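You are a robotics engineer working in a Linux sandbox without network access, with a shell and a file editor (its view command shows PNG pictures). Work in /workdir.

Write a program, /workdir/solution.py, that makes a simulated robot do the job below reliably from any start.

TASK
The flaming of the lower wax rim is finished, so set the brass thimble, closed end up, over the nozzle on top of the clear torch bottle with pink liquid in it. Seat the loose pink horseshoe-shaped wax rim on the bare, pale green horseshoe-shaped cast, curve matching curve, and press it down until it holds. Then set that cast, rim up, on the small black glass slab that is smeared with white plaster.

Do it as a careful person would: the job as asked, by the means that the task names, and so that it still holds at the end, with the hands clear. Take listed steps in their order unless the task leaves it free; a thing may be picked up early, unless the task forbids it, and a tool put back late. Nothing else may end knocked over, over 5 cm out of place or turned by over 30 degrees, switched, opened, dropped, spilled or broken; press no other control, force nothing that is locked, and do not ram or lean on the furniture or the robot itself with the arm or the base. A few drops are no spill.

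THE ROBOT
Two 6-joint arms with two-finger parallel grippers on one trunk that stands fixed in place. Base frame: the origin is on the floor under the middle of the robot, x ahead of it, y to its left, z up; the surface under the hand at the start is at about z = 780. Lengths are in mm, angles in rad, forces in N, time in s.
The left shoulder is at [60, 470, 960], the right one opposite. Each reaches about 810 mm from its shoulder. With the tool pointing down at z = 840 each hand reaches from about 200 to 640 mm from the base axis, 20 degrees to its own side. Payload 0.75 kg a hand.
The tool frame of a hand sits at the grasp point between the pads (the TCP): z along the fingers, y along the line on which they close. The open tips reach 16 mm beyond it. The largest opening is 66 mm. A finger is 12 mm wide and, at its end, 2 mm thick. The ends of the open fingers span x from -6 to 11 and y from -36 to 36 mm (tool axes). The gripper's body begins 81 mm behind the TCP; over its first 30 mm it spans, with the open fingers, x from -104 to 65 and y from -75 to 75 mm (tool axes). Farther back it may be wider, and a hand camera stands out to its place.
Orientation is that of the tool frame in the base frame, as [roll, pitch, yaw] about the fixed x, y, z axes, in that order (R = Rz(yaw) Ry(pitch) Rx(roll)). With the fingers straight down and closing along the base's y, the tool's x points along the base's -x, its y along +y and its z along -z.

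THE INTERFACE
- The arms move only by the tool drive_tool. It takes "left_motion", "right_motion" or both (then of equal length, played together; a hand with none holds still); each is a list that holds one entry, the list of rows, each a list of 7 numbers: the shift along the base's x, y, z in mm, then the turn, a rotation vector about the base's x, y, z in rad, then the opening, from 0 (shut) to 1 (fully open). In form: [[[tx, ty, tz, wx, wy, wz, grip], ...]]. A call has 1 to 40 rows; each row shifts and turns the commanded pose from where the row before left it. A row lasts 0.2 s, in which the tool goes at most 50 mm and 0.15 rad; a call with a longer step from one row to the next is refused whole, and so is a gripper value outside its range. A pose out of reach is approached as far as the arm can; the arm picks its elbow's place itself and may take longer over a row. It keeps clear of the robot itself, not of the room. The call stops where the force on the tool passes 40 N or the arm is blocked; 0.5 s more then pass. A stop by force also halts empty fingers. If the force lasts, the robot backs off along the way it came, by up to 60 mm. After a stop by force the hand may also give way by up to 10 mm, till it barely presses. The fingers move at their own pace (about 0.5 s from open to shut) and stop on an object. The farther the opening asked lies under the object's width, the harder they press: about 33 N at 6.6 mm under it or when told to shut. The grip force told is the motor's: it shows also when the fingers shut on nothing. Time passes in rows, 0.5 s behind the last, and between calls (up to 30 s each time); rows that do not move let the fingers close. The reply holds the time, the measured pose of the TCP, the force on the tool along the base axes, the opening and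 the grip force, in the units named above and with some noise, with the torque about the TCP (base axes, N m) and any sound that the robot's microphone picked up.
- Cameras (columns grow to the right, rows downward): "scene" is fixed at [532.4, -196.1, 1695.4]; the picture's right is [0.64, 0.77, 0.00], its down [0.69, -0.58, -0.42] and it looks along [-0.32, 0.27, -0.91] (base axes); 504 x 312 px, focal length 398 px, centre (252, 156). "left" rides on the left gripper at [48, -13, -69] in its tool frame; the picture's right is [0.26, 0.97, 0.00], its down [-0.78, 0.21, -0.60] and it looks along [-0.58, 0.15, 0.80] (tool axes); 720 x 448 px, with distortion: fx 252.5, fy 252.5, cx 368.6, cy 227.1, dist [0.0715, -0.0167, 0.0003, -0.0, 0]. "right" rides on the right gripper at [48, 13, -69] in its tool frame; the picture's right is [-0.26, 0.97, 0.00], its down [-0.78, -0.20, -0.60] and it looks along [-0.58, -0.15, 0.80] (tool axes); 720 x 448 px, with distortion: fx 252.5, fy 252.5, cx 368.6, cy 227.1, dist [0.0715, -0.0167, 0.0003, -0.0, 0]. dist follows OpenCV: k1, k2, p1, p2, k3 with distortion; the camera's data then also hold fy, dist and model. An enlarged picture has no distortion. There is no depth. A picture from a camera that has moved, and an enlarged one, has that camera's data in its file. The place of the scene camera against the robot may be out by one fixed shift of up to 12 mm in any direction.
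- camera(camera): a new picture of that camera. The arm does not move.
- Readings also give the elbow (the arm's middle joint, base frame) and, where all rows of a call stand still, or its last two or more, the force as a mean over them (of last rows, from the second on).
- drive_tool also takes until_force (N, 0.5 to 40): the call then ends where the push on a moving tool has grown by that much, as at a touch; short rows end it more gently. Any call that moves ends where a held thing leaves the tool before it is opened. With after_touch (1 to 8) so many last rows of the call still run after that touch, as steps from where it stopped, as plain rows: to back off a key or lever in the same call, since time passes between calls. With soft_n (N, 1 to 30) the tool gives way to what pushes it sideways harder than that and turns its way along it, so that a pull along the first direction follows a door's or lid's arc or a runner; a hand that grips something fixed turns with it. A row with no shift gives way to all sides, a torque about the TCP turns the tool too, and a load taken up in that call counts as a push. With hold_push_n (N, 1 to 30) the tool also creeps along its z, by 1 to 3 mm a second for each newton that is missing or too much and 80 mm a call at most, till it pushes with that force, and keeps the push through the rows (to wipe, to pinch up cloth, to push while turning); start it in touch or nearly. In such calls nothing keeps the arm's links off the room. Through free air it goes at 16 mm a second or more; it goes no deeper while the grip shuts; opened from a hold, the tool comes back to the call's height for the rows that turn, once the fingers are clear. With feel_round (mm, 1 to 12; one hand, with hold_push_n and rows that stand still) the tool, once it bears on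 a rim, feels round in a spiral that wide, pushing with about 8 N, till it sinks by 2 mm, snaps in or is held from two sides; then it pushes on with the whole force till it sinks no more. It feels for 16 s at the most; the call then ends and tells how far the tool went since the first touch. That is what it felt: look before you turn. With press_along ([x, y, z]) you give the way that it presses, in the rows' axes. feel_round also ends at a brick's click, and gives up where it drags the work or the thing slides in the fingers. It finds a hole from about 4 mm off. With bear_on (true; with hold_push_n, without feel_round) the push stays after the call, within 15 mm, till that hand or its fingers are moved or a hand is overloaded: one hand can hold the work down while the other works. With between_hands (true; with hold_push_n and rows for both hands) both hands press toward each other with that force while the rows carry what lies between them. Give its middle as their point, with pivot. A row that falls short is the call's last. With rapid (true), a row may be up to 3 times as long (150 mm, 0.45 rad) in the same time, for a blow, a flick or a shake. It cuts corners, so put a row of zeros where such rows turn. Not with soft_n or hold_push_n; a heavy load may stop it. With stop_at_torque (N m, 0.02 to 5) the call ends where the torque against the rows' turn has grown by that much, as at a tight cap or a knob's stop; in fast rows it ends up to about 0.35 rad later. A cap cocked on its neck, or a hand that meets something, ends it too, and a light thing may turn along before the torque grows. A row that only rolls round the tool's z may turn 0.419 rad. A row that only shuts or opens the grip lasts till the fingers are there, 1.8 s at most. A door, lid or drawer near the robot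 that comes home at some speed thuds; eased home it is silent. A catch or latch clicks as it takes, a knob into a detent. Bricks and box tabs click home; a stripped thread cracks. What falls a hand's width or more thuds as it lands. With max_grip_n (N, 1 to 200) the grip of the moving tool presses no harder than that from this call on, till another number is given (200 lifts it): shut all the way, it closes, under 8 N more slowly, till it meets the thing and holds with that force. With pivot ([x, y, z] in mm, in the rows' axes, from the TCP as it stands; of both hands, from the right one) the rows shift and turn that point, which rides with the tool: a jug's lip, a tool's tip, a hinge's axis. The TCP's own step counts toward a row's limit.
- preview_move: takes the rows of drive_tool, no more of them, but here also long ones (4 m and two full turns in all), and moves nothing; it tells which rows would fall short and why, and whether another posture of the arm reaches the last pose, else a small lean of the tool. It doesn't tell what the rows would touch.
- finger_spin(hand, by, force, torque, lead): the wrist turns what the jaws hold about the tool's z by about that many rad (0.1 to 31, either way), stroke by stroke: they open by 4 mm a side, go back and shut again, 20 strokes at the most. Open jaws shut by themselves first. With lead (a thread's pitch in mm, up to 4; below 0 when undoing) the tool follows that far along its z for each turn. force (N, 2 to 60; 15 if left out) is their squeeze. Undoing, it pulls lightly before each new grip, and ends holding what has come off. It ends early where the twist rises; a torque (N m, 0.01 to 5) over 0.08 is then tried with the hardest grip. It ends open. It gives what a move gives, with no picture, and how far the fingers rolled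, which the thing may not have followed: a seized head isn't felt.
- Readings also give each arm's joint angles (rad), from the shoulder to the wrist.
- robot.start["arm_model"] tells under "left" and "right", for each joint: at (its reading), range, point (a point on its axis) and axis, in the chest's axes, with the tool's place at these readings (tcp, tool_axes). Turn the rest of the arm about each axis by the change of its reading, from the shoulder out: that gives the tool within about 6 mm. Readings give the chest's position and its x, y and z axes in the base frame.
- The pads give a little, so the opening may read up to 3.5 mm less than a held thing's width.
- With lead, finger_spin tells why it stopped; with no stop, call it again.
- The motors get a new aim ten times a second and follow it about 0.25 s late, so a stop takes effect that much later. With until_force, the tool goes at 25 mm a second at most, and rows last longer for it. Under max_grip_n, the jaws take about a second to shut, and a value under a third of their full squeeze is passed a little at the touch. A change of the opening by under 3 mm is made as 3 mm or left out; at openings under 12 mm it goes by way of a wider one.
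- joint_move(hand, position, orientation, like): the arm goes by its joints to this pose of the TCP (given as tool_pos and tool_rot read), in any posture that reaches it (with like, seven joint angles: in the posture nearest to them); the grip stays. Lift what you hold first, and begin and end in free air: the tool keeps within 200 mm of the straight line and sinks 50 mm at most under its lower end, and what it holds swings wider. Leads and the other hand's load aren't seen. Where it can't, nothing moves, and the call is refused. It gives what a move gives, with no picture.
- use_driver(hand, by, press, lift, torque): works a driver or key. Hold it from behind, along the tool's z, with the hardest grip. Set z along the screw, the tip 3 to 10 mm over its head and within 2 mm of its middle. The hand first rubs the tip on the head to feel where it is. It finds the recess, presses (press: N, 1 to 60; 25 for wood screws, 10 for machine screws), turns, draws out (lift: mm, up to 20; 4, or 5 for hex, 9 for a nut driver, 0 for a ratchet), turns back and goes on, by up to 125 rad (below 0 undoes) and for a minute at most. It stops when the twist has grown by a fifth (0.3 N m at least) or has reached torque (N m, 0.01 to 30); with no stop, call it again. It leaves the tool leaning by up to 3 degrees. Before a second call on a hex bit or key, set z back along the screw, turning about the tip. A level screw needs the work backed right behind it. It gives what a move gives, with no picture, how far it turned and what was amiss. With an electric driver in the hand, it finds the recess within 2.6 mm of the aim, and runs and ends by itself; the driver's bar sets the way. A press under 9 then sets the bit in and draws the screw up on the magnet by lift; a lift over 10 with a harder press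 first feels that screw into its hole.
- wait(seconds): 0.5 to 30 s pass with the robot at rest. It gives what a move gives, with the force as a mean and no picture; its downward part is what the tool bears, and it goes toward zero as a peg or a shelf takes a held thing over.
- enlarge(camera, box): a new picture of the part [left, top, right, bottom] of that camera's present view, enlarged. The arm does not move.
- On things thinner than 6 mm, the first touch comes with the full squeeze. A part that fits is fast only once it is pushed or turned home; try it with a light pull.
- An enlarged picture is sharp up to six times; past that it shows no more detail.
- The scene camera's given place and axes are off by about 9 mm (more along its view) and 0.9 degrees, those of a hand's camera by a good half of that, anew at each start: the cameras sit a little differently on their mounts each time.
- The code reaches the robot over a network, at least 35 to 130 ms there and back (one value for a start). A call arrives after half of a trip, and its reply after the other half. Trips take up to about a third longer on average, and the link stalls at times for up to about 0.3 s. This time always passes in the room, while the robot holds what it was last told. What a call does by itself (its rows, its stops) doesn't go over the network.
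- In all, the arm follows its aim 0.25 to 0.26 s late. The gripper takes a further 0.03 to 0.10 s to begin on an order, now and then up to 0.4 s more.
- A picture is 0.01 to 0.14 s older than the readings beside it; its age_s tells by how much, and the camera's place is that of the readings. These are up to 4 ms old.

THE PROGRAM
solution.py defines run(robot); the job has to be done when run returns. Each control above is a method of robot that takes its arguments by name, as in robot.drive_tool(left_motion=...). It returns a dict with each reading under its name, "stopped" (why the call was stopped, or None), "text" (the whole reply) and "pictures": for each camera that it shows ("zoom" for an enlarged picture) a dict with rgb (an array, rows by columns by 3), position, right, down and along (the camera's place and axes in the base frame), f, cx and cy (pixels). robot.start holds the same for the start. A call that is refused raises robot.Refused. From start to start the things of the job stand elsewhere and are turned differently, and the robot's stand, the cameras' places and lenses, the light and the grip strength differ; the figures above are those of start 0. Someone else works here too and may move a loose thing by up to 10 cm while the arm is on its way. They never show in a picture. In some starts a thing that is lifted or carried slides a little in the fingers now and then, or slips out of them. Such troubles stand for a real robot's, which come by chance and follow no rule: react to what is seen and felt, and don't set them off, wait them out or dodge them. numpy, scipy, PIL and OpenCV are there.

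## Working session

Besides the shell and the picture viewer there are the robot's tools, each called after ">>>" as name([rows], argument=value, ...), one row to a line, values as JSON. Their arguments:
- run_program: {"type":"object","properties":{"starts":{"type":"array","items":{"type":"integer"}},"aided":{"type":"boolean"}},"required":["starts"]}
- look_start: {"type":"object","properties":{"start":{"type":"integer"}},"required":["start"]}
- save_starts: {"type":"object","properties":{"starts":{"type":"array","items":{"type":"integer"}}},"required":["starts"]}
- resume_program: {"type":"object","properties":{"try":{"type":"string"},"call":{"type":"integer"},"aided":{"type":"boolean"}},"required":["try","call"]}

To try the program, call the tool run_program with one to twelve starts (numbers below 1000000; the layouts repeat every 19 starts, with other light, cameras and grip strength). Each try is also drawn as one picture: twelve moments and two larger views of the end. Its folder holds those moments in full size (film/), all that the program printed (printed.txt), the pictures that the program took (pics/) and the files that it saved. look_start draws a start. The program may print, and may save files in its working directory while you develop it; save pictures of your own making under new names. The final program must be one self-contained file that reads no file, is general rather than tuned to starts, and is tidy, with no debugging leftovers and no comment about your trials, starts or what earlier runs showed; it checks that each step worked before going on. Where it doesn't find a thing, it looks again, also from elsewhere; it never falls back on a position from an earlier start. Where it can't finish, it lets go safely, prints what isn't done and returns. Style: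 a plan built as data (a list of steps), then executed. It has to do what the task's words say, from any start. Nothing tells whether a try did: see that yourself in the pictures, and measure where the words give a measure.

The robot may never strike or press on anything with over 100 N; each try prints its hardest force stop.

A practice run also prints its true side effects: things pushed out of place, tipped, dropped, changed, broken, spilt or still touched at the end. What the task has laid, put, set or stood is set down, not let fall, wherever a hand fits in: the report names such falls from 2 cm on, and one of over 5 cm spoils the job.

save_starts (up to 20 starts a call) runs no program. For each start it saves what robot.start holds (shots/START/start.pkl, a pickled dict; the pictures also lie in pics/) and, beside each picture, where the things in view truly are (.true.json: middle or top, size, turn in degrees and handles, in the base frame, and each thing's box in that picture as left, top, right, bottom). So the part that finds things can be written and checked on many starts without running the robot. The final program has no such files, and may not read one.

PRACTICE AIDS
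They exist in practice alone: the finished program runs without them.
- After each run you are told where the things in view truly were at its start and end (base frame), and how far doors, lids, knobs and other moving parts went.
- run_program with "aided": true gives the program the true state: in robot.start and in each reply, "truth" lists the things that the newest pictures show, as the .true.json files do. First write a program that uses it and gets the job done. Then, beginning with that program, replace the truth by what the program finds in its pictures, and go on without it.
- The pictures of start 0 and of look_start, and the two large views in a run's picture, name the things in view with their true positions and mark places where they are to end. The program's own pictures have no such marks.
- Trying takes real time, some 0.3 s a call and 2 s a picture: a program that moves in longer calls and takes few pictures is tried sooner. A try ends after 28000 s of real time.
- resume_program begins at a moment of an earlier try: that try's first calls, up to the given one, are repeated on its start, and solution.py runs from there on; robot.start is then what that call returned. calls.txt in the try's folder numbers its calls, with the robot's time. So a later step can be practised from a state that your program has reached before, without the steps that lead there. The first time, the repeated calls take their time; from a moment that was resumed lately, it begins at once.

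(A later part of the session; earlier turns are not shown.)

```bash
cd /workdir && cat src/h_bench.py src/i_room.py dev/hook.py dev/mk.sh dev/lib.py
```

```text
# ------------------------------------------------------------------ keeping track of the bench

class Thing:
    """Something with a model, which lies on the bench or rides on a hand or on another thing."""

    def __init__(self, name, model):
        self.name, self.model, self.bulk = name, model, bulk(model)
        self.bearer, self.place, self.play = None, None, RESTING

    def base(self):
        return self.bearer.chain() if self.bearer else []

    def chain(self):
        return self.base() + [self.place]

    @property
    def pose(self):
        return follow_chain(self.chain())[0]

    def rides_on(self, other):
        return self.bearer is other or (isinstance(self.bearer, Thing) and self.bearer.rides_on(other))

    def fresh_place(self, relative):
        """A place on its bearer that is as yet unconfirmed; in a hand, it is the fingers that limit the play."""
        return Unknown(relative, self.play, inverse(relative) if isinstance(self.bearer, Hand) else np.eye(4))

    def assume(self, pose, bearer=None, play=RESTING):
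        """Takes it to be at a pose from now on, give or take the play."""
        self.bearer, self.play = bearer, play
        self.place = self.fresh_place(inverse(follow_chain(self.base())[0]) @ pose)


class Camera:
    """One of the robot's cameras, fixed in the room or riding on a hand."""

    def __init__(self, robot, name, hand=None):
        self.robot, self.name, self.hand = robot, name, hand
        data = robot.start["pictures"][name]
        self.lens, told = Picture(data), told_place(data)
        self.mount = Unknown(inverse(hand.told) @ told, MOUNT) if hand else Unknown(told, SCENE_MOUNT)
        self.fingers = Unknown(DOWNWARD, FINGER_FIT)
        bench = Chart(inverse(told) @ frame((380, 0, TABLE)), 400, 8).points()[:, 35:66].reshape(-1, 3)
        pixels = self.lens.project(bench)
        pixels = pixels[self.lens.shows(pixels, self.blocked(self.lens, 8.0))]
        self.grey = np.exp([np.median(sample(colour, pixels[None])) for colour in self.lens.colours])

    def chain(self):
        return (self.hand.chain() if self.hand else []) + [self.mount]

    def blocked(self, picture, margin):
        """Mask of the pixels that the fingers hide, with a margin in mm."""
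        mask = picture.blank()
        if self.hand:
            fingers(self.hand.width).parts[0].solid.cover(picture, inverse(self.mount.pose) @ self.fingers.pose, mask)
        return grown(mask, margin * picture.focal[0] / 100)

    def shot(self, data):
        if self.hand:
            self.hand.new_stance()
        return Shot(self, self.chain(), Picture(data, self.grey))

    def wide(self):
        return self.shot(self.robot.camera(camera=self.name)["pictures"][self.name])

    def close_up(self, things, margin):
        """An enlarged picture of some things with a margin in mm; a wide one if they are out of view."""
        points = np.vstack([apply(relation(self.chain(), thing.chain())[0], thing.bulk) for thing in things])
        pixels, margin = self.lens.project(points), margin * self.lens.focal[0] / max(np.median(points[:, 2]), 50.0)
        low, high = np.maximum(pixels.min(0) - margin, 0), np.minimum(pixels.max(0) + margin, self.lens.size)
        if (high - low).min() < 16:
            return self.wide()
        return self.shot(self.robot.enlarge(camera=self.name, box=[int(v) for v in (*low, *high)])["pictures"]["zoom"])


Shot = namedtuple("Shot", "camera chain picture")
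Find = namedtuple("Find", "merit place fit")


def grown(mask, pixels):
    return cv2.dilate(mask, np.ones((2 * int(pixels) + 3,) * 2, np.uint8))


def distance(pose, thing):
    """How far the middle of a thing is from the camera in whose frame its pose is given."""
    return np.linalg.norm(apply(pose, UP * thing.model.level))


class Bench:
    """Finds the things in pictures and keeps their places up to date."""

    GOOD = 0.25

    def __init__(self, things):
        self.things, self.survey = things, Survey()

    def calibrate(self, shot):
        """Finds how a hand's camera sits from the fingers in its picture."""
        camera, model = shot.camera, fingers(shot.camera.hand.width)
        guess, spread = self.survey.expect([camera.mount], [camera.fingers])
        trials = [frame(UP * depth) @ guess for depth in (0, -3, 3, -6, 6, -9, 9, -12, 12, -16, 16)]
        _, pose = match(shot.picture, shot.picture.blank(), model, trials, 18.0)
        fit = trace(shot.picture, shot.picture.blank(), model, pose, guess, spread)
        LOG('fingers', camera.name, fit.agreement, fit.length, self.survey.surprise([camera.mount], [camera.fingers], fit))
        if fit.agreement > 0.5:
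            self.survey.add([camera.mount], [camera.fingers], fit)
        return fit.agreement > 0.5

    def hidden(self, shot, thing, pose):
        """Mask of what stands between a camera and a thing at a pose in its frame."""
        mask = shot.picture.blank()
        for other in self.things:
            if other is not thing and other.place and not thing.rides_on(other):
                seen = relation(shot.chain, other.chain())[0]
                if seen[2, 3] > 0 and (other.rides_on(thing) or distance(seen, other) < distance(pose, thing)):
                    for part in other.model.parts:
                        part.solid.cover(shot.picture, seen, mask)
        return grown(mask, shot.picture.focal[0] / 150) | shot.camera.blocked(shot.picture, 1.2)

    def examine(self, shot, thing, place, turns, reach):
        """Fits a thing near a place, trying it in several turns."""
        guess, spread = self.survey.expect(shot.chain, thing.base() + [place])
        if guess[2, 3] < 20 or inverse(guess)[2, 3] < thing.model.level + 10:
            return Find(0.0, place, None)
        hidden = self.hidden(shot, thing, guess)
        contrast, pose = match(shot.picture, hidden, thing.model, [guess @ frame(rotation=turn(by)) for by in turns], reach)
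        if thing.bearer is None:
            found = follow_chain(shot.chain)[0] @ pose
            place = thing.fresh_place(upright(*found[:2, 3], place.guess[2, 3], yaw_of(found)))
            guess, spread = self.survey.expect(shot.chain, [place])
        fit = trace(shot.picture, hidden, thing.model, pose, guess, spread)
        LOG('examine', shot, hidden, thing, fit, contrast)
        return Find(min(contrast, 0.6) / 0.6 * fit.agreement ** 2 * min(fit.length / 60, 1.0), place, fit)

    def accept(self, shot, thing, find):
        """Takes a good find into the survey, as a new place if it is not where the thing was."""
        if find.merit < self.GOOD:
            LOG('reject', thing, shot, find)
            return False
        surprise = thing.place and self.survey.surprise(shot.chain, thing.chain(), find.fit)
        if thing.place is None or surprise > 5:
            thing.place = find.place
        self.survey.add(shot.chain, thing.chain(), find.fit)
        LOG('accept', thing, shot, find, surprise)
        return True

    def spot(self, shot, thing, reach=15.0):
        """Looks for a thing about where it was."""
        axis = thing.place.pose[1, :3] if isinstance(thing.bearer, Hand) else UP * bool(thing.model.turn_step)
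        turns = np.outer((0, -0.1, 0.1, -0.2, 0.2, -0.32, 0.32) if axis.any() else (0,), axis)
        return self.accept(shot, thing, self.examine(shot, thing, thing.fresh_place(thing.place.pose), turns, reach))

    def scan(self, shot, thing):
        """Looks for a thing standing anywhere on the bench; gives the best find."""
        eye, model = follow_chain(shot.chain)[0], thing.model
        turns = [UP * math.radians(angle) for angle in range(0, 360, model.turn_step or 360)]
        plane = inverse(eye) @ frame((400, 0, TABLE + min(model.level, 40)))
        places = patches(shot.picture, shot.camera.blocked(shot.picture, 1.2), model, plane,
                         lambda points: np.abs(apply(eye, points)[..., 0] - 415) < 225, 4)
        reach = 55.0 if model is SLAB else 25.0
        finds = [self.examine(shot, thing, Unknown(upright(x, y, TABLE), RESTING), turns, reach) for x, y, _ in apply(eye, places)]
        return max(finds + [Find(0.0, None, None)], key=lambda find: find.merit)


# ------------------------------------------------------------------ keeping clear of things

class Room:
    """What one hand, with whatever it holds, has to keep clear of."""

    # Boxes in the tool frame: the gripper's body, wrist, drive and camera, and a finger from its inner face outward.
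    GRIPPER = np.array([[(-28, -76, -110), (28, 76, -62)], [(-36, -36, -230), (36, 36, -110)],
                        [(-110, -30, -132), (-30, 30, -81)], [(28, -25, -90), (67, 25, -58)]], float)
    FINGER = np.array([[(-10, 0, 0), (13, 9, 16)], [(-21, 0, -20), (19, 18, 0)], [(-30, 0, -62), (28, 30, -20)]], float)
    CORNERS = np.array([[(k >> axis) & 1 for axis in range(3)] for k in range(8)])
    STAND = np.array([(x, y, z, 8.0) for x, z in ((165, 852), (165, 810), (130, 852)) for y in range(-590, 591, 30)])
    FOREARM = 45.0

    def __init__(self, hand, other_hand, things, ignored=(), width=None):
        self.hand = hand
        finger = self.FINGER + [0, (width or hand.width) / 2, 0]
        boxes, balls = [self.GRIPPER, finger, finger * [1, -1, 1]], [self.STAND, self.balls_round(other_hand)]
        for thing in things:
            if thing.place and thing.rides_on(hand):
                points = apply(inverse(hand.pose) @ thing.pose, thing.bulk)
                boxes.append([(points.min(0), points.max(0))])
            elif thing.place and thing not in ignored:
                balls.append(np.column_stack([apply(thing.pose, thing.bulk), np.full(len(thing.bulk), 2.0)]))
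        boxes, self.balls = np.sort(np.vstack(boxes), axis=1), np.vstack(balls)
        self.low, self.high = boxes[:, 0], boxes[:, 1]
        self.corners = np.where(self.CORNERS[:, None], self.high, self.low)

    @staticmethod
    def forearm(hand, joints):
        link = hand.kinematics.chain(joints)[2]
        return apply(link, [hand.kinematics.elbow, hand.kinematics.wrist])

    def balls_round(self, hand):
        along = [(0, 0, -20, 65), (-20, 0, -100, 100), (0, 0, -180, 55)]
        gripper = [(*apply(hand.pose, ball[:3]), ball[3]) for ball in along]
        return np.array(gripper + [(*point, 55) for point in np.linspace(*self.forearm(hand, hand.joints), 6)])

    def clearance(self, joints, at_work=False):
        """The least gap in a posture; at work, the fingers and their load may come down to the bench."""
        pose = self.hand.pose_at(joints)
        near = self.balls[np.linalg.norm(self.balls[:, :3] - apply(pose, UP * -90), axis=1) < self.balls[:, 3] + 210]
        points = apply(inverse(pose), near[:, :3])[:, None]
        gaps = np.linalg.norm(np.maximum(np.maximum(self.low - points, points - self.high), 0), axis=2) - near[:, 3:]
        elbow, wrist = self.forearm(self.hand, joints)
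        share = np.clip((self.balls[:, :3] - elbow) @ (wrist - elbow) / self.hand.kinematics.links[1] ** 2, 0, 1)
        arm = np.linalg.norm(self.balls[:, :3] - elbow - np.outer(share, wrist - elbow), axis=1) - self.balls[:, 3]
        lowest = apply(pose, self.corners[:, :len(self.GRIPPER)] if at_work else self.corners)[..., 2].min()
        return min(gaps.min(initial=100.0), arm.min() - self.FOREARM, lowest - TABLE)

    def strain(self, joints):
        """How awkward a posture is."""
        if joints is None or joints[2] < 0.55 or joints[4] < 0.22:
            return math.inf
        spare = np.minimum(joints - self.hand.kinematics.limits[:, 0], self.hand.kinematics.limits[:, 1] - joints)
        if spare.min() < 0.1:
            return math.inf
        return (6 * max(1.2 - joints[2], 0) ** 2 + 8 * max(0.65 - joints[4], 0) ** 2 + 0.4 * joints[3] ** 2
                + 0.03 * joints[5] ** 2 + 8 * (np.maximum(0.4 - spare, 0) ** 2).sum())

    def cost(self, pose, bound=math.inf, rise=0.0):
        """How awkward and how tight it is to work at a pose and at some height above it."""
        postures = [self.hand.joints_for(raised(pose, height)) for height in {0.0, rise}]
        strain = max(map(self.strain, postures))
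        if strain >= bound:
            return math.inf
        gap = min(self.clearance(joints, at_work=True) for joints in postures)
        return strain + (max(35 - gap, 0) / 15) ** 2 if gap > 7 else math.inf

    def lifted(self, joints, height):
        """A posture that much higher: straight above if the arm reaches there, else swung up from the shoulder."""
        above = self.hand.joints_for(raised(self.hand.pose_at(joints), height))
        return above if self.strain(above) < math.inf else joints - [0, height / 450, 0, 0, 0, 0]

    def route(self, goal):
        """The lowest way to a posture that keeps clear of everything."""
        hand, start = self.hand, self.hand.joints
        heights = [hand.pose_at(joints)[2, 3] for joints in (start, goal)]
        ends = [(hand.pose_at(joints)[:3, 3], self.clearance(joints)) for joints in (start, goal)]
        best = (-math.inf, None)
        for level in (0, *np.arange(min(heights) + 25, 1120, 25)):
            stops = [start] + [self.lifted(joints, level - height) for joints, height in zip((start, goal), heights) if level > height + 5] + [goal]
            spare = math.inf
            for joints in (joints for leg in zip(stops, stops[1:]) for joints in hand.swing(*leg, 20.0)):
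                place = hand.pose_at(joints)[:3, 3]
                wanted = min(25.0, *(gap - 2 + 0.2 * np.linalg.norm((place - end)[:2]) for end, gap in ends))
                spare = min(spare, self.clearance(joints) - wanted)
                if spare < best[0]:
                    break
            if spare > best[0]:
                best = (spare, stops)
            if spare >= 0:
                break
        LOG("route", hand.side, level, best[0], ends[0][1], ends[1][1])
        if best[0] < -12:
            raise Trouble(f"the {hand.side} hand has no free way")
        return [joints for leg in zip(best[1], best[1][1:]) for joints in hand.swing(*leg)]


import pickle, time, os
np.set_printoptions(precision=1, suppress=True, linewidth=220)
DEV = dict(truth={}, n=0, last={}, file=None, calls=0)
TN = {'thimble': 'tall snuffing thimble', 'torch': 'alcohol torch', 'rim': 'lower wax rim', 'cast': 'lower jaw cast', 'slab': 'mixing slab'}
def fmt(x):
    if isinstance(x, (float, np.floating)): return f'{x:.2f}'
    return str(x)
def LOG(*a):
    if DEV['file'] is None: DEV['file'] = open('dev.txt', 'w', buffering=1)
    if a[0] == 'examine':
        _, shot, hidden, thing, fit, contrast = a; DEV['last'][id(fit)] = (hidden, contrast, fit); return
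    if a[0] in ('accept', 'reject'):
        thing, shot, find = a[1:4]; DEV['n'] += 1; txt = ''
        if find.fit is not None:
            hidden, contrast, _ = DEV['last'][id(find.fit)]; p = shot.picture
            im = np.clip(np.exp(np.moveaxis(p.colours, 0, 2)) * shot.camera.grey - 8, 0, 255).astype('u1')[..., ::-1].copy(); cov = hidden.copy()
            for part in thing.model.parts:
                X, n, l = part.solid.outline(p, find.fit.pose, cov)
                if len(X):
                    for u in p.project(apply(find.fit.pose, X)): cv2.circle(im, tuple((u * 8).astype(int)), 9, (255, 0, 0) if a[0] == 'accept' else (0, 0, 255), -1, cv2.LINE_AA, 3)
            im[cv2.morphologyEx(hidden, cv2.MORPH_GRADIENT, np.ones((2, 2))) > 0] = (0, 200, 200)
            cv2.imwrite(f"v{DEV['n']:03d}_{thing.name}.jpg", im)
            txt = f'con {contrast:.2f} ag {find.fit.agreement:.2f} len {find.fit.length:.0f}'
        if a[0] == 'accept':
            P = thing.pose; T = DEV['truth'].get(TN[thing.name]); mid = {'thimble': 17, 'torch': 63, 'rim': 10.4, 'cast': 10.5, 'slab': 2.5}[thing.name]
            txt += f" sur {fmt(a[4])} at {apply(P, UP * mid)} yaw {math.degrees(yaw_of(P)):.1f} tilt {math.degrees(tilt_of(P)):.1f}"
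            if thing.bearer: txt += f" rel {difference(thing.place.pose @ (DOWNWARD if isinstance(thing.bearer, Hand) and 0 else np.eye(4)))[:3]} miss {thing.place.miss() * [1, 1, 1, 57, 57, 57]}"
            if T: txt += f" TRUE {T['centre']} {T.get('yaw')} {T.get('tilt')}"
        a = (a[0], f"v{DEV['n']:03d}", thing.name, shot.camera.name, f'merit {find.merit:.2f}', txt); DEV['last'] = dict(list(DEV['last'].items())[-30:])
    print(f"[{DEV['calls']}]", *map(fmt, a), file=DEV['file'])
class Rec:
    def __init__(s, r):
        s.r = r; s.start = r.start; s.Refused = r.Refused; s.log = [dict(f='start', rep=s.pack(r.start), k={})]; s.note(r.start)
    def note(s, rep):
        for t in rep.get('truth', []): DEV['truth'][t['name']] = t
    def pack(s, rep):
        return {**rep, 'pictures': {c: {**p, 'rgb': cv2.imencode('.png', p['rgb'])[1]} for c, p in rep['pictures'].items()}}
    def __getattr__(s, n):
        def f(**k):
            rep = getattr(s.r, n)(**k); s.log.append(dict(f=n, k=k, rep=s.pack(rep))); s.note(rep); DEV['calls'] += 1
            if n == 'drive_tool':
                first = rep['text'].split('clock:')[0].strip(); extra = [l for l in rep['text'].split('\n') if 'sound' in l or 'heard' in l]
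                if first or extra: LOG('TEXT', first, extra)
            return rep
        return f
    def save(s): pickle.dump(s.log, open('log.pkl', 'wb'))
plain_run = run
def run(robot):
    rb = Rec(robot)
    try: plain_run(rb)
    finally: rb.save()
cd /workdir; cat src/[a-y]*.py $1 dev/hook.py > solution.py; python3 -m py_compile solution.py
import glob,pickle,sys,time,json
exec(''.join(open(f).read() for f in sorted(glob.glob('/workdir/src/[a-y]*.py'))))
np.set_printoptions(precision=2,suppress=True,linewidth=220)
def load(run):
    L=pickle.load(open((glob.glob(f'/workdir/runs/{run}/log.pkl') or glob.glob(f'/workdir/runs/{run}*/log.pkl'))[0],'rb'))
    for e in L:
        for p in e['rep']['pictures'].values():
            if p['rgb'].ndim<3: p['rgb']=cv2.imdecode(p['rgb'],1)
    return L
def rpose(s,h): return frame(s[h+'_tool_pos'],Rotation.from_euler('xyz',s[h+'_tool_rot']).as_matrix())
def sheet(ims,cols,size,out='/workdir/dev/m.png'):
    o=[]
    for m in ims:
        m=np.clip(m,0,255).astype('u1'); m=m if m.ndim==3 else np.dstack([m]*3)
        s=min(size[0]/m.shape[1],size[1]/m.shape[0]); m=cv2.resize(m,(int(m.shape[1]*s),int(m.shape[0]*s)),interpolation=cv2.INTER_AREA)
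        o.append(np.pad(m[...,::-1],((0,size[1]-m.shape[0]),(0,size[0]-m.shape[1]),(0,0))))
    while len(o)%cols: o.append(o[0]*0)
    cv2.imwrite(out,np.vstack([np.hstack(o[r:r+cols]) for r in range(0,len(o),cols)]))
STARTS=[1,3,4,7,8,12,14,16]
```

View /workdir/start0/pics/000_scene.png

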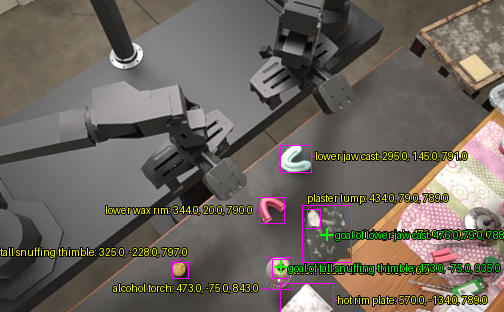

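```bash
cd /workdir && cat dev/truth.py dev/t_det.py dev/replay.py; cat shots/0/pics/*scene*.true.json | head -120; ls runs runs/008* | head -50
```

```text
import json,pickle
def truth(i):
    T={}
    for c in ['scene','left','right']:
        for t in json.load(open(f'/workdir/shots/{i}/pics/000_{c}.true.json'))['things']:
            T.setdefault(t['name'],t)
    return T
if __name__=='__main__':
    others={}
    for i in range(19):
        T=truth(i)
        d=pickle.load(open(f'/workdir/shots/{i}/start.pkl','rb'))
        s=f'{i:2d} '
        for n in ['tall snuffing thimble','alcohol torch','lower wax rim','lower jaw cast','mixing slab','plaster lump']:
            t=T.get(n)
            s+= f"| {n.split()[-1]} {int(t['centre'][0])},{int(t['centre'][1])},{int(t['centre'][2])} y{int(t['yaw'])} " if t else '| none'
        print(s)
        for n in T: others.setdefault(n,(i,T[n]))
    for n,v in others.items(): print(v)
from lib import *
from truth import truth
NAMES={'thimble':('tall snuffing thimble',THIMBLE),'torch':('alcohol torch',TORCH),'rim':('lower wax rim',RIM),'cast':('lower jaw cast',CAST),'slab':('mixing slab',SLAB)}
def greyof(d,hidden=None):
    p=Picture(d); pts=Chart(inverse(told_place(d))@frame((380,0,TABLE)),400,8).points()[:,35:66].reshape(-1,3)
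    px=p.project(pts); px=px[p.shows(px,p.blank() if hidden is None else hidden)]
    return np.exp([np.median(sample(c,px[None])) for c in p.colours])
def fmask(p,toolincam,w=66,grow=9):
    m=p.blank(); fingers(w).cover(p,toolincam,m); return cv2.dilate(m,np.ones((grow,grow),'u1'))
def draw(im,p,hidden,model,pose,col):
    cov=hidden.copy()
    for part in model.parts:
        X,n,l=part.solid.outline(p,pose,cov)
        if len(X):
            for a in p.project(apply(pose,X)): cv2.circle(im,tuple((a*8).astype(int)),8,col,-1,cv2.LINE_AA,3)
if __name__=='__main__':
  ims=[]
  for i in map(int,sys.argv[1:]):
    s=pickle.load(open(f'/workdir/shots/{i}/start.pkl','rb')); T=truth(i)
    for cam in ('scene','left','right'):
        d=s['pictures'][cam]; C=told_place(d); p=Picture(d)
        hid=p.blank() if cam=='scene' else fmask(p,inverse(C)@rpose(s,cam),grow=25)
        g=greyof(d,hid); p=Picture(d,g); im=d['rgb'].copy(); line=f'{i} {cam:5s} {g.round()}'
        for name,(tn,model) in NAMES.items():
            t0=time.time(); res=[]
            def allowed(P):
                W=apply(C,P); return (W[...,0]>190)&(W[...,0]<640)
            lv=min(model.level,40)
            for P in patches(p,hid,model,inverse(C)@frame((400,0,TABLE+lv)),allowed,4):
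                W=apply(C,P); yaws=np.radians(np.arange(0,360,model.turn_step or 360))
                sc,pose=match(p,hid,model,[inverse(C)@upright(W[0],W[1],TABLE,y) for y in yaws],55 if name=='slab' else 25)
                res.append((sc,pose))
            res.sort(key=lambda r:-r[0]); line+=f'\n    {name:8s}'
            for k,(sc,pose) in enumerate(res[:3]):
                W=C@pose; err=np.linalg.norm(W[:2,3]-T[tn]['centre'][:2])
                f=trace(p,hid,model,pose,pose,np.diag(np.r_[8,8,8,.05,.05,.1 if model.turn_step else .001]**2))
                line+=f" | {'*' if err<45 else ' '} sc {sc:.2f} ag {f.agreement:.2f} len {f.length:3.0f}"+(f" yaw {math.degrees(wrapped(yaw_of(C@f.pose)-math.radians(T[tn]['yaw']))):4.0f}" if err<45 and model.turn_step else ' '*9)
                if k==0: draw(im,p,hid,model,f.pose,(0,0,255) if err<45 else (255,0,0))
            line+=f' t {time.time()-t0:.2f}'
        print(line); im[hid>0]//=2; ims.append(im)
  sheet(ims[:9],3,(640,398))
from lib import *
import lib
from t_det import draw,NAMES
VERB=False
def LOG(*a):
    if VERB: print(*[round(float(x),2) if isinstance(x,(float,np.floating)) else x for x in a])
lib.LOG=LOG
class Fake:
    def __init__(s,start): s.start=start
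def replay(run,ims=None,quiet=False):
    L=load(run); rb=Fake(L[0]['rep'])
    hands={s:Hand(rb,s) for s in ('left','right')}; bodies={s:Body(h) for s,h in hands.items()}
    cams={n:Camera(rb,n,bodies.get(n)) for n in ('scene','left','right')}
    things={v[0]:Thing(k,v[1]) for k,v in NAMES.items()}; B=Bench(list(things.values()))
    rec=[]
    add=B.survey.add
    cur={}
    def add2(c,t,f): add(c,t,f); rec.append((cur['shot'],cur.get('thing'),t,f,cur.get('hidden'),cur.get('truth')))
    B.survey.add=add2
    hid=B.hidden
    def hid2(*a): cur['hidden']=hid(*a); return cur['hidden']
    B.hidden=hid2
    truth={t['name']:t for t in rb.start['truth']}
    shots={n:c.shot(rb.start['pictures'][n]) for n,c in cams.items()}
    for s in hands: cur.update(shot=shots[s],thing=None,hidden=None); B.calibrate(shots[s])
    for tn,t in things.items():
        finds=sorted([(B.scan(sh,t),sh) for sh in shots.values()],key=lambda a:-a[0].merit)
        cur.update(shot=finds[0][1],thing=t,truth=truth.get(tn))
        if not B.accept(finds[0][1],t,finds[0][0]): print('NOT FOUND',t.name); continue
        for f,sh in finds[1:]:
            cur.update(shot=sh); B.spot(sh,t,45)
    def err(tn):
        P=things[tn].pose; T=truth[tn]
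        return np.r_[P[:2,3]-T['centre'][:2],math.degrees(wrapped(yaw_of(P)-math.radians(T['yaw'])))*bool(things[tn].model.turn_step)].round(1)
    if not quiet: print(run,'survey',*[err(tn) for tn in things if things[tn].place])
    for e in L[1:]:
        for h in hands.values():
            if h.side+'_tool_rot' in e['rep']: h.read(e['rep'])
        for t in e['rep'].get('truth',[]): truth[t['name']]=t
        if e['f']=='camera': raw=e
        if e['f']=='enlarge' and e['tag'] in things:
            t=things[e['tag']]; cam=cams[e['k']['camera']]; d=e['rep']['pictures']['zoom']; sh=cam.shot(d)
            cur.update(shot=sh,thing=t,truth=truth[e['tag']]); before=t.pose; old=t.place; ok=B.spot(sh,t)
            if not ok:
                w=cam.shot(raw['rep']['pictures'][cam.name]); cur.update(shot=w); ok2=B.accept(w,t,B.scan(w,t)); cur.update(shot=sh); ok=B.spot(sh,t); print('   rescan',t.name,ok2,ok)
            f=rec[-1][3]; tool=follow_chain(cam.body.chain())[0]
            if not quiet: print(f'  {t.name:8s} ok {ok} new {old is not t.place} ag {f.agreement:.2f} len {f.length:.0f} err',err(e['tag']),'stance',difference(cam.body.stance.pose)*[1,1,1,57,57,57],'tool err',np.r_[tool[:3,3]-cam.body.hand.pose[:3,3],57.3*turn_vector(tool[:3,:3]@cam.body.hand.pose[:3,:3].T)].round(1))
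            if ims is not None:
                im=d['rgb'].copy(); draw(im,sh.picture,cur['hidden'],t.model,f.pose,(0,0,255) if ok else (255,0,0)); ims.setdefault(t.name,[]).append(im)
    if not quiet:
        for s in hands: print('  ',s,'b',bodies[s].errors.angles*1000,'mount',cams[s].mount.miss()*[1,1,1,57,57,57],'fingers',cams[s].fingers.miss()*[1,1,1,57,57,57])
    return B,rec,cams
if __name__=='__main__':
    ims={}
    for s in sys.argv[1:]: replay(f'008_start{s}',ims)
    sheet(sum([v[:4] for v in ims.values()],[]),4,(480,300))
{"time_s": 0.0, "things": [{"name": "tall snuffing thimble", "centre": [325.0, -228.0, 797.0], "size": [30.0, 29.0, 34.0], "yaw": -35.0, "tilt": 0, "foot_top_z": [780.0, 814.0], "box": [172, 262, 188, 278]}, {"name": "torch head", "centre": [473.0, -75.0, 916.0], "size": [34.0, 33.0, 44.0], "yaw": 21.0, "tilt": 0, "foot_top_z": [894.0, 939.0], "box": [272, 259, 289, 278]}, {"name": "lower jaw cast", "centre": [295.0, 145.0, 791.0], "size": [72.0, 70.0, 21.0], "yaw": -15.0, "tilt": 0, "foot_top_z": [780.0, 801.0], "box": [280, 145, 311, 172]}, {"name": "mixing slab", "centre": [476.0, 79.0, 782.0], "size": [125.0, 95.0, 5.0], "yaw": 144.0, "tilt": 0, "foot_top_z": [780.0, 785.0], "box": [302, 205, 351, 262]}, {"name": "lower wax rim", "centre": [344.0, 20.0, 790.0], "size": [65.0, 51.0, 21.0], "yaw": -90.0, "tilt": 0, "foot_top_z": [780.0, 801.0], "box": [259, 197, 284, 223]}, {"name": "alcohol torch", "centre": [473.0, -75.0, 843.0], "size": [54.0, 53.0, 126.0], "yaw": 21.0, "tilt": 0, "foot_top_z": [780.0, 906.0], "box": [265, 257, 293, 289]}, {"name": "plaster lump", "centre": [434.0, 79.0, 789.0], "size": [48.0, 28.0, 9.0], "yaw": 147.0, "tilt": 0, "foot_top_z": [785.0, 794.0], "box": [307, 209, 320, 228]}, {"name": "hot rim plate",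 "centre": [570.0, -134.0, 789.0], "size": [202.0, 75.0, 18.0], "yaw": -87.0, "tilt": 0, "foot_top_z": [780.0, 798.0], "box": [280, 283, 333, 312]}]}runs:
002_start7
003_start0
004_start0
005_start10
006_start10
007_start0
008_start1
008_start12
008_start14
008_start16
008_start3
008_start4
008_start7
008_start8

runs/008_start1:
calls.txt
film
film.png
log.pkl
pics
printed.txt
solution.py

runs/008_start12:
calls.txt
film
film.png
log.pkl
pics
printed.txt
solution.py

runs/008_start14:
calls.txt
film
film.png
log.pkl
pics
printed.txt
solution.py

runs/008_start16:
calls.txt
film
film.png
log.pkl
pics
printed.txt
```

View /workdir/start0/pics/000_right.png

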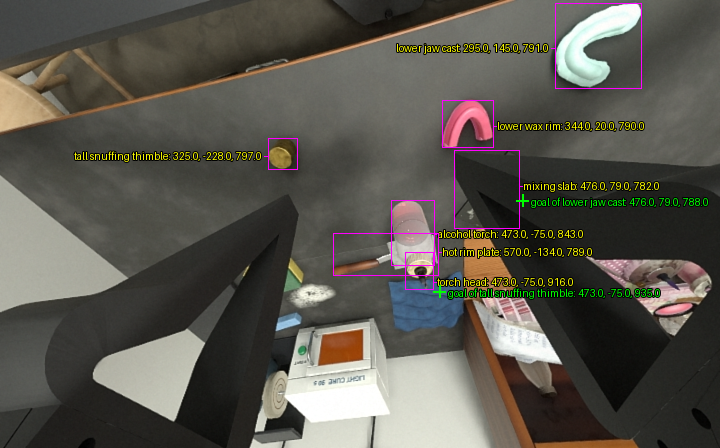

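```bash
cd /workdir && python3 dev/truth.py && cat dev/e5.py && cat runs/008_start1/calls.txt | head -20
```

```text
 0 | thimble 325,-228,797 y-35 | torch 473,-75,843 y21 | rim 344,20,790 y-90 | cast 295,145,791 y-15 | slab 476,79,782 y144 | lump 434,79,789 y147 
 1 | thimble 406,-63,797 y179 | torch 523,46,843 y26 | rim 394,70,790 y-90 | cast 321,214,791 y102 | slab 527,168,782 y-154 | lump 507,130,789 y-151 
 2 | thimble 437,7,797 y104 | torch 351,-140,843 y95 | rim 344,20,790 y-90 | cast 334,252,791 y36 | slab 468,109,782 y80 | lump 449,147,789 y83 
 3 | thimble 314,-157,797 y-54 | torch 441,-11,843 y86 | rim 344,20,790 y-90 | cast 347,173,791 y-15 | slab 490,117,782 y-38 | lump 532,115,789 y-35 
 4 | thimble 381,-140,797 y137 | torch 442,-58,843 y113 | rim 344,20,790 y-90 | cast 359,186,791 y-112 | slab 509,83,782 y101 | lump 478,112,789 y104 
 5 | thimble 251,-69,797 y-23 | torch 466,-72,843 y-44 | rim 344,70,790 y-90 | cast 287,270,791 y-82 | slab 474,124,782 y29 | lump 491,163,789 y32 
 6 | thimble 279,17,797 y-81 | torch 480,-85,843 y-172 | rim 344,20,790 y-90 | cast 362,164,791 y142 | slab 505,125,782 y33 | lump 520,164,789 y36 
 7 | thimble 319,-154,797 y-77 | torch 406,-32,843 y-10 | rim 394,70,790 y-90 | cast 404,286,791 y50 | slab 518,140,782 y68 | lump 507,181,789 y71 
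 8 | thimble 340,-263,797 y153 | torch 406,-211,843 y79 | rim 344,-30,790 y-90 | cast 302,124,791 y140 | slab 496,133,782 y-96 | lump 518,96,789 y-93 
 9 | thimble 275,-106,797 y-94 | torch 426,-127,843 y-96 | rim 344,20,790 y-90 | cast 336,253,791 y-27 | slab 482,77,782 y146 | lump 440,75,789 y149 
10 | thimble 372,-84,797 y132 | torch 401,-193,843 y62 | rim 344,20,790 y-90 | cast 318,251,791 y-13 | slab 469,158,782 y137 | lump 427,163,789 y140 
11 | thimble 340,-172,797 y47 | torch 427,-108,843 y-47 | rim 344,20,790 y-90 | cast 421,217,791 y177 | slab 484,62,782 y-120 | lump 489,20,789 y-117 
12 | thimble 260,-71,797 y81 | torch 392,-57,843 y95 | rim 344,20,790 y-90 | cast 443,250,791 y152 | slab 463,56,782 y-5 | lump 499,78,789 y-2 
13 | thimble 322,-180,797 y17 | torch 377,-87,843 y-92 | rim 344,20,790 y-90 | cast 330,115,791 y-54 | slab 469,171,782 y-160 | lump 446,136,789 y-157 
14 | thimble 470,-19,797 y86 | torch 444,-166,843 y-126 | rim 394,20,790 y-90 | cast 409,276,791 y-53 | slab 500,129,782 y172 | lump 463,109,789 y175 
15 | thimble 251,-9,797 y176 | torch 425,-67,843 y145 | rim 344,20,790 y-90 | cast 372,218,791 y69 | slab 478,86,782 y-13 | lump 517,103,789 y-10 
16 | thimble 451,-207,797 y-119 | torch 480,-110,843 y72 | rim 344,-30,790 y-90 | cast 285,114,791 y-67 | slab 498,76,782 y24 | lump 519,113,789 y27 
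17 | thimble 267,-206,797 y-113 | torch 467,-126,843 y-41 | rim 344,-30,790 y-90 | cast 326,81,791 y-128 | slab 508,73,782 y105 | lump 475,99,789 y108 
18 | thimble 254,46,797 y32 | torch 447,-186,843 y89 | rim 344,20,790 y-90 | cast 284,136,791 y18 | slab 461,71,782 y1 | lump 495,96,789 y4 
(0, {'name': 'tall snuffing thimble', 'centre': [325.0, -228.0, 797.0], 'size': [30.0, 29.0, 34.0], 'yaw': -35.0, 'tilt': 0, 'foot_top_z': [780.0, 814.0], 'box': [172, 262, 188, 278]})
(0, {'name': 'torch head', 'centre': [473.0, -75.0, 916.0], 'size': [34.0, 33.0, 44.0], 'yaw': 21.0, 'tilt': 0, 'foot_top_z': [894.0, 939.0], 'box': [272, 259, 289, 278]})
(0, {'name': 'lower jaw cast', 'centre': [295.0, 145.0, 791.0], 'size': [72.0, 70.0, 21.0], 'yaw': -15.0, 'tilt': 0, 'foot_top_z': [780.0, 801.0], 'box': [280, 145, 311, 172]})
(0, {'name': 'mixing slab', 'centre': [476.0, 79.0, 782.0], 'size': [125.0, 95.0, 5.0], 'yaw': 144.0, 'tilt': 0, 'foot_top_z': [780.0, 785.0], 'box': [302, 205, 351, 262]})
(0, {'name': 'lower wax rim', 'centre': [344.0, 20.0, 790.0], 'size': [65.0, 51.0, 21.0], 'yaw': -90.0, 'tilt': 0, 'foot_top_z': [780.0, 801.0], 'box': [259, 197, 284, 223]})
(0, {'name': 'alcohol torch', 'centre': [473.0, -75.0, 843.0], 'size': [54.0, 53.0, 126.0], 'yaw': 21.0, 'tilt': 0, 'foot_top_z': [780.0, 906.0], 'box': [265, 257, 293, 289]})
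(0, {'name': 'plaster lump', 'centre': [434.0, 79.0, 789.0], 'size': [48.0, 28.0, 9.0], 'yaw': 147.0, 'tilt': 0, 'foot_top_z': [785.0, 794.0], 'box': [307, 209, 320, 228]})
(0, {'name': 'hot rim plate', 'centre': [570.0, -134.0, 789.0], 'size': [202.0, 75.0, 18.0], 'yaw': -87.0, 'tilt': 0, 'foot_top_z': [780.0, 798.0], 'box': [280, 283, 333, 312]})
(2, {'name': 'wax stick', 'centre': [679.0, 243.0, 785.0], 'size': [43.0, 12.0, 9.0], 'yaw': -117.0, 'tilt': 0, 'foot_top_z': [781.0, 790.0], 'box': [463, 264, 484, 274]})
(2, {'name': 'wax spatula', 'centre': [684.0, 280.0, 790.0], 'size': [136.0, 6.0, 6.0], 'yaw': -130.0, 'tilt': 19, 'foot_top_z': [778.0, 802.0], 'box': [455, 258, 504, 262]})
(5, {'name': 'sponge', 'centre': [555.0, -300.0, 796.0], 'corners': [[591.0, -340.0, 783.0], [578.0, -251.0, 783.0], [519.0, -260.0, 797.0], [532.0, -349.0, 809.0]], 'top_z': 812.0, 'box': [57, 142, 103, 186]})
BODY = np.array([[(-28, -76, -110), (28, 76, -62)], [(-36, -36, -230), (36, 36, -110)],
                 [(-110, -30, -132), (-30, 30, -81)], [(28, -25, -90), (65, 25, -60)],[(-28,-63,-62),(28,63,-20)],[(-18,-50,-20),(18,50,16)]], float)
def clear(T,cloud):
    P=apply(inverse(T),cloud)[:,None]
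    return np.linalg.norm(np.maximum(np.maximum(BODY[:,0]-P,P-BODY[:,1]),0),axis=2).min()
def run(robot):
    rb=Rec(robot); H={s:Hand(rb,s) for s in ('left','right')}
    T={}
    def upd(rep):
        for t in rep.get('truth',[]): T[t['name']]=t
    upd(robot.start)
    def cloud():
        c=T['alcohol torch']['centre']
        return lathe([(27,780),(27,820),(27,850),(27,880),(17,910),(10,940)],8).reshape(-1,3)+[c[0],c[1],0]
    def safe(h,path): return min(clear(h.kinematics.forward(q),cloud()) for q in path)>30
    def go(h,q):
        for up in (0,.1,.2,.3,.4,.5):
            a,b=h.joints-[0,up,0,0,0,0],q-[0,up,0,0,0,0]
            path=(h.swing(h.joints,a) if up else [])+h.swing(a,b)+(h.swing(b,q) if up else [])
            if safe(h,path):
                if not h.follow(path): print('STOP',h.reply['stopped'])
                return True
        print('no way'); return False
    def park(s): 
        sg=1 if s=='left' else -1
        go(H[s],H[s].kinematics.solve(frame((230,330*sg,1050),pointing(-sg*.6))))
    def shot(s,name,r):
        rep=rb.camera(camera=s); upd(rep)
        C=np.array(T[name]['centre'])
        if name=='alcohol torch': C[2]=875
        b=boxat(rep['pictures'][s],C,r)
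        if b[2]-b[0]>20 and b[3]-b[1]>20: rb.enlarge(camera=s,box=b)
    rng=np.random.default_rng(int(abs(robot.start['left_tool_pos'][2])*10))
    def visit(s,name,z,r,heights):
        h=H[s]
        for k,up in enumerate(heights):
            C=np.array(T[name]['centre']); az=math.atan2(*(C-h.kinematics.shoulder)[1::-1])
            for tries in range(200):
                R=pointing(az+rng.uniform(-1,1)*(0.6 if name=='alcohol torch' else 1.6),rng.uniform(0,.6))
                P=frame((C[0],C[1],z+up),R); q=feasible(h,P)
                if q is not None and q[2]>.8 and clear(P,cloud())>32: break
            else: print('skip',name); continue
            rb.tag=name
            if go(h,q): shot(s,name,r+up*.15)
    rb.tag='park'; park('left')
    s='right' if T['alcohol torch']['centre'][1]<10 else 'left'
    visit('right','tall snuffing thimble',810,35,(120,50,45))
    if s=='right': visit(s,'alcohol torch',940,65,(90,55,55))
    rb.tag='park'; park('right')
    if s=='left': visit(s,'alcohol torch',940,65,(90,55,55))
    visit('left','lower wax rim',800,48,(120,50,45))
    visit('left','lower jaw cast',800,52,(120,50,45))
    visit('left','mixing slab',800,85,(150,90))
    rb.tag='park'; park('left')
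    rb.tag='scene'; pic=rb.camera(camera='scene')['pictures']['scene']
    for C in ([400,-110,800],[400,150,800]): rb.enlarge(camera='scene',box=boxat(pic,C,200))
    rb.save()
1 2.2 s drive_tool
2 6.3 s drive_tool
3 6.4 s camera
4 6.4 s enlarge
5 10.2 s drive_tool
6 10.3 s camera
7 10.3 s enlarge
8 18.5 s drive_tool
9 18.6 s camera
10 18.6 s enlarge
11 23.0 s drive_tool
12 27.7 s drive_tool
13 27.8 s camera
14 27.8 s enlarge
15 29.4 s drive_tool
16 29.4 s camera
17 29.5 s enlarge
18 31.1 s drive_tool
19 31.1 s camera
20 31.2 s enlarge
```

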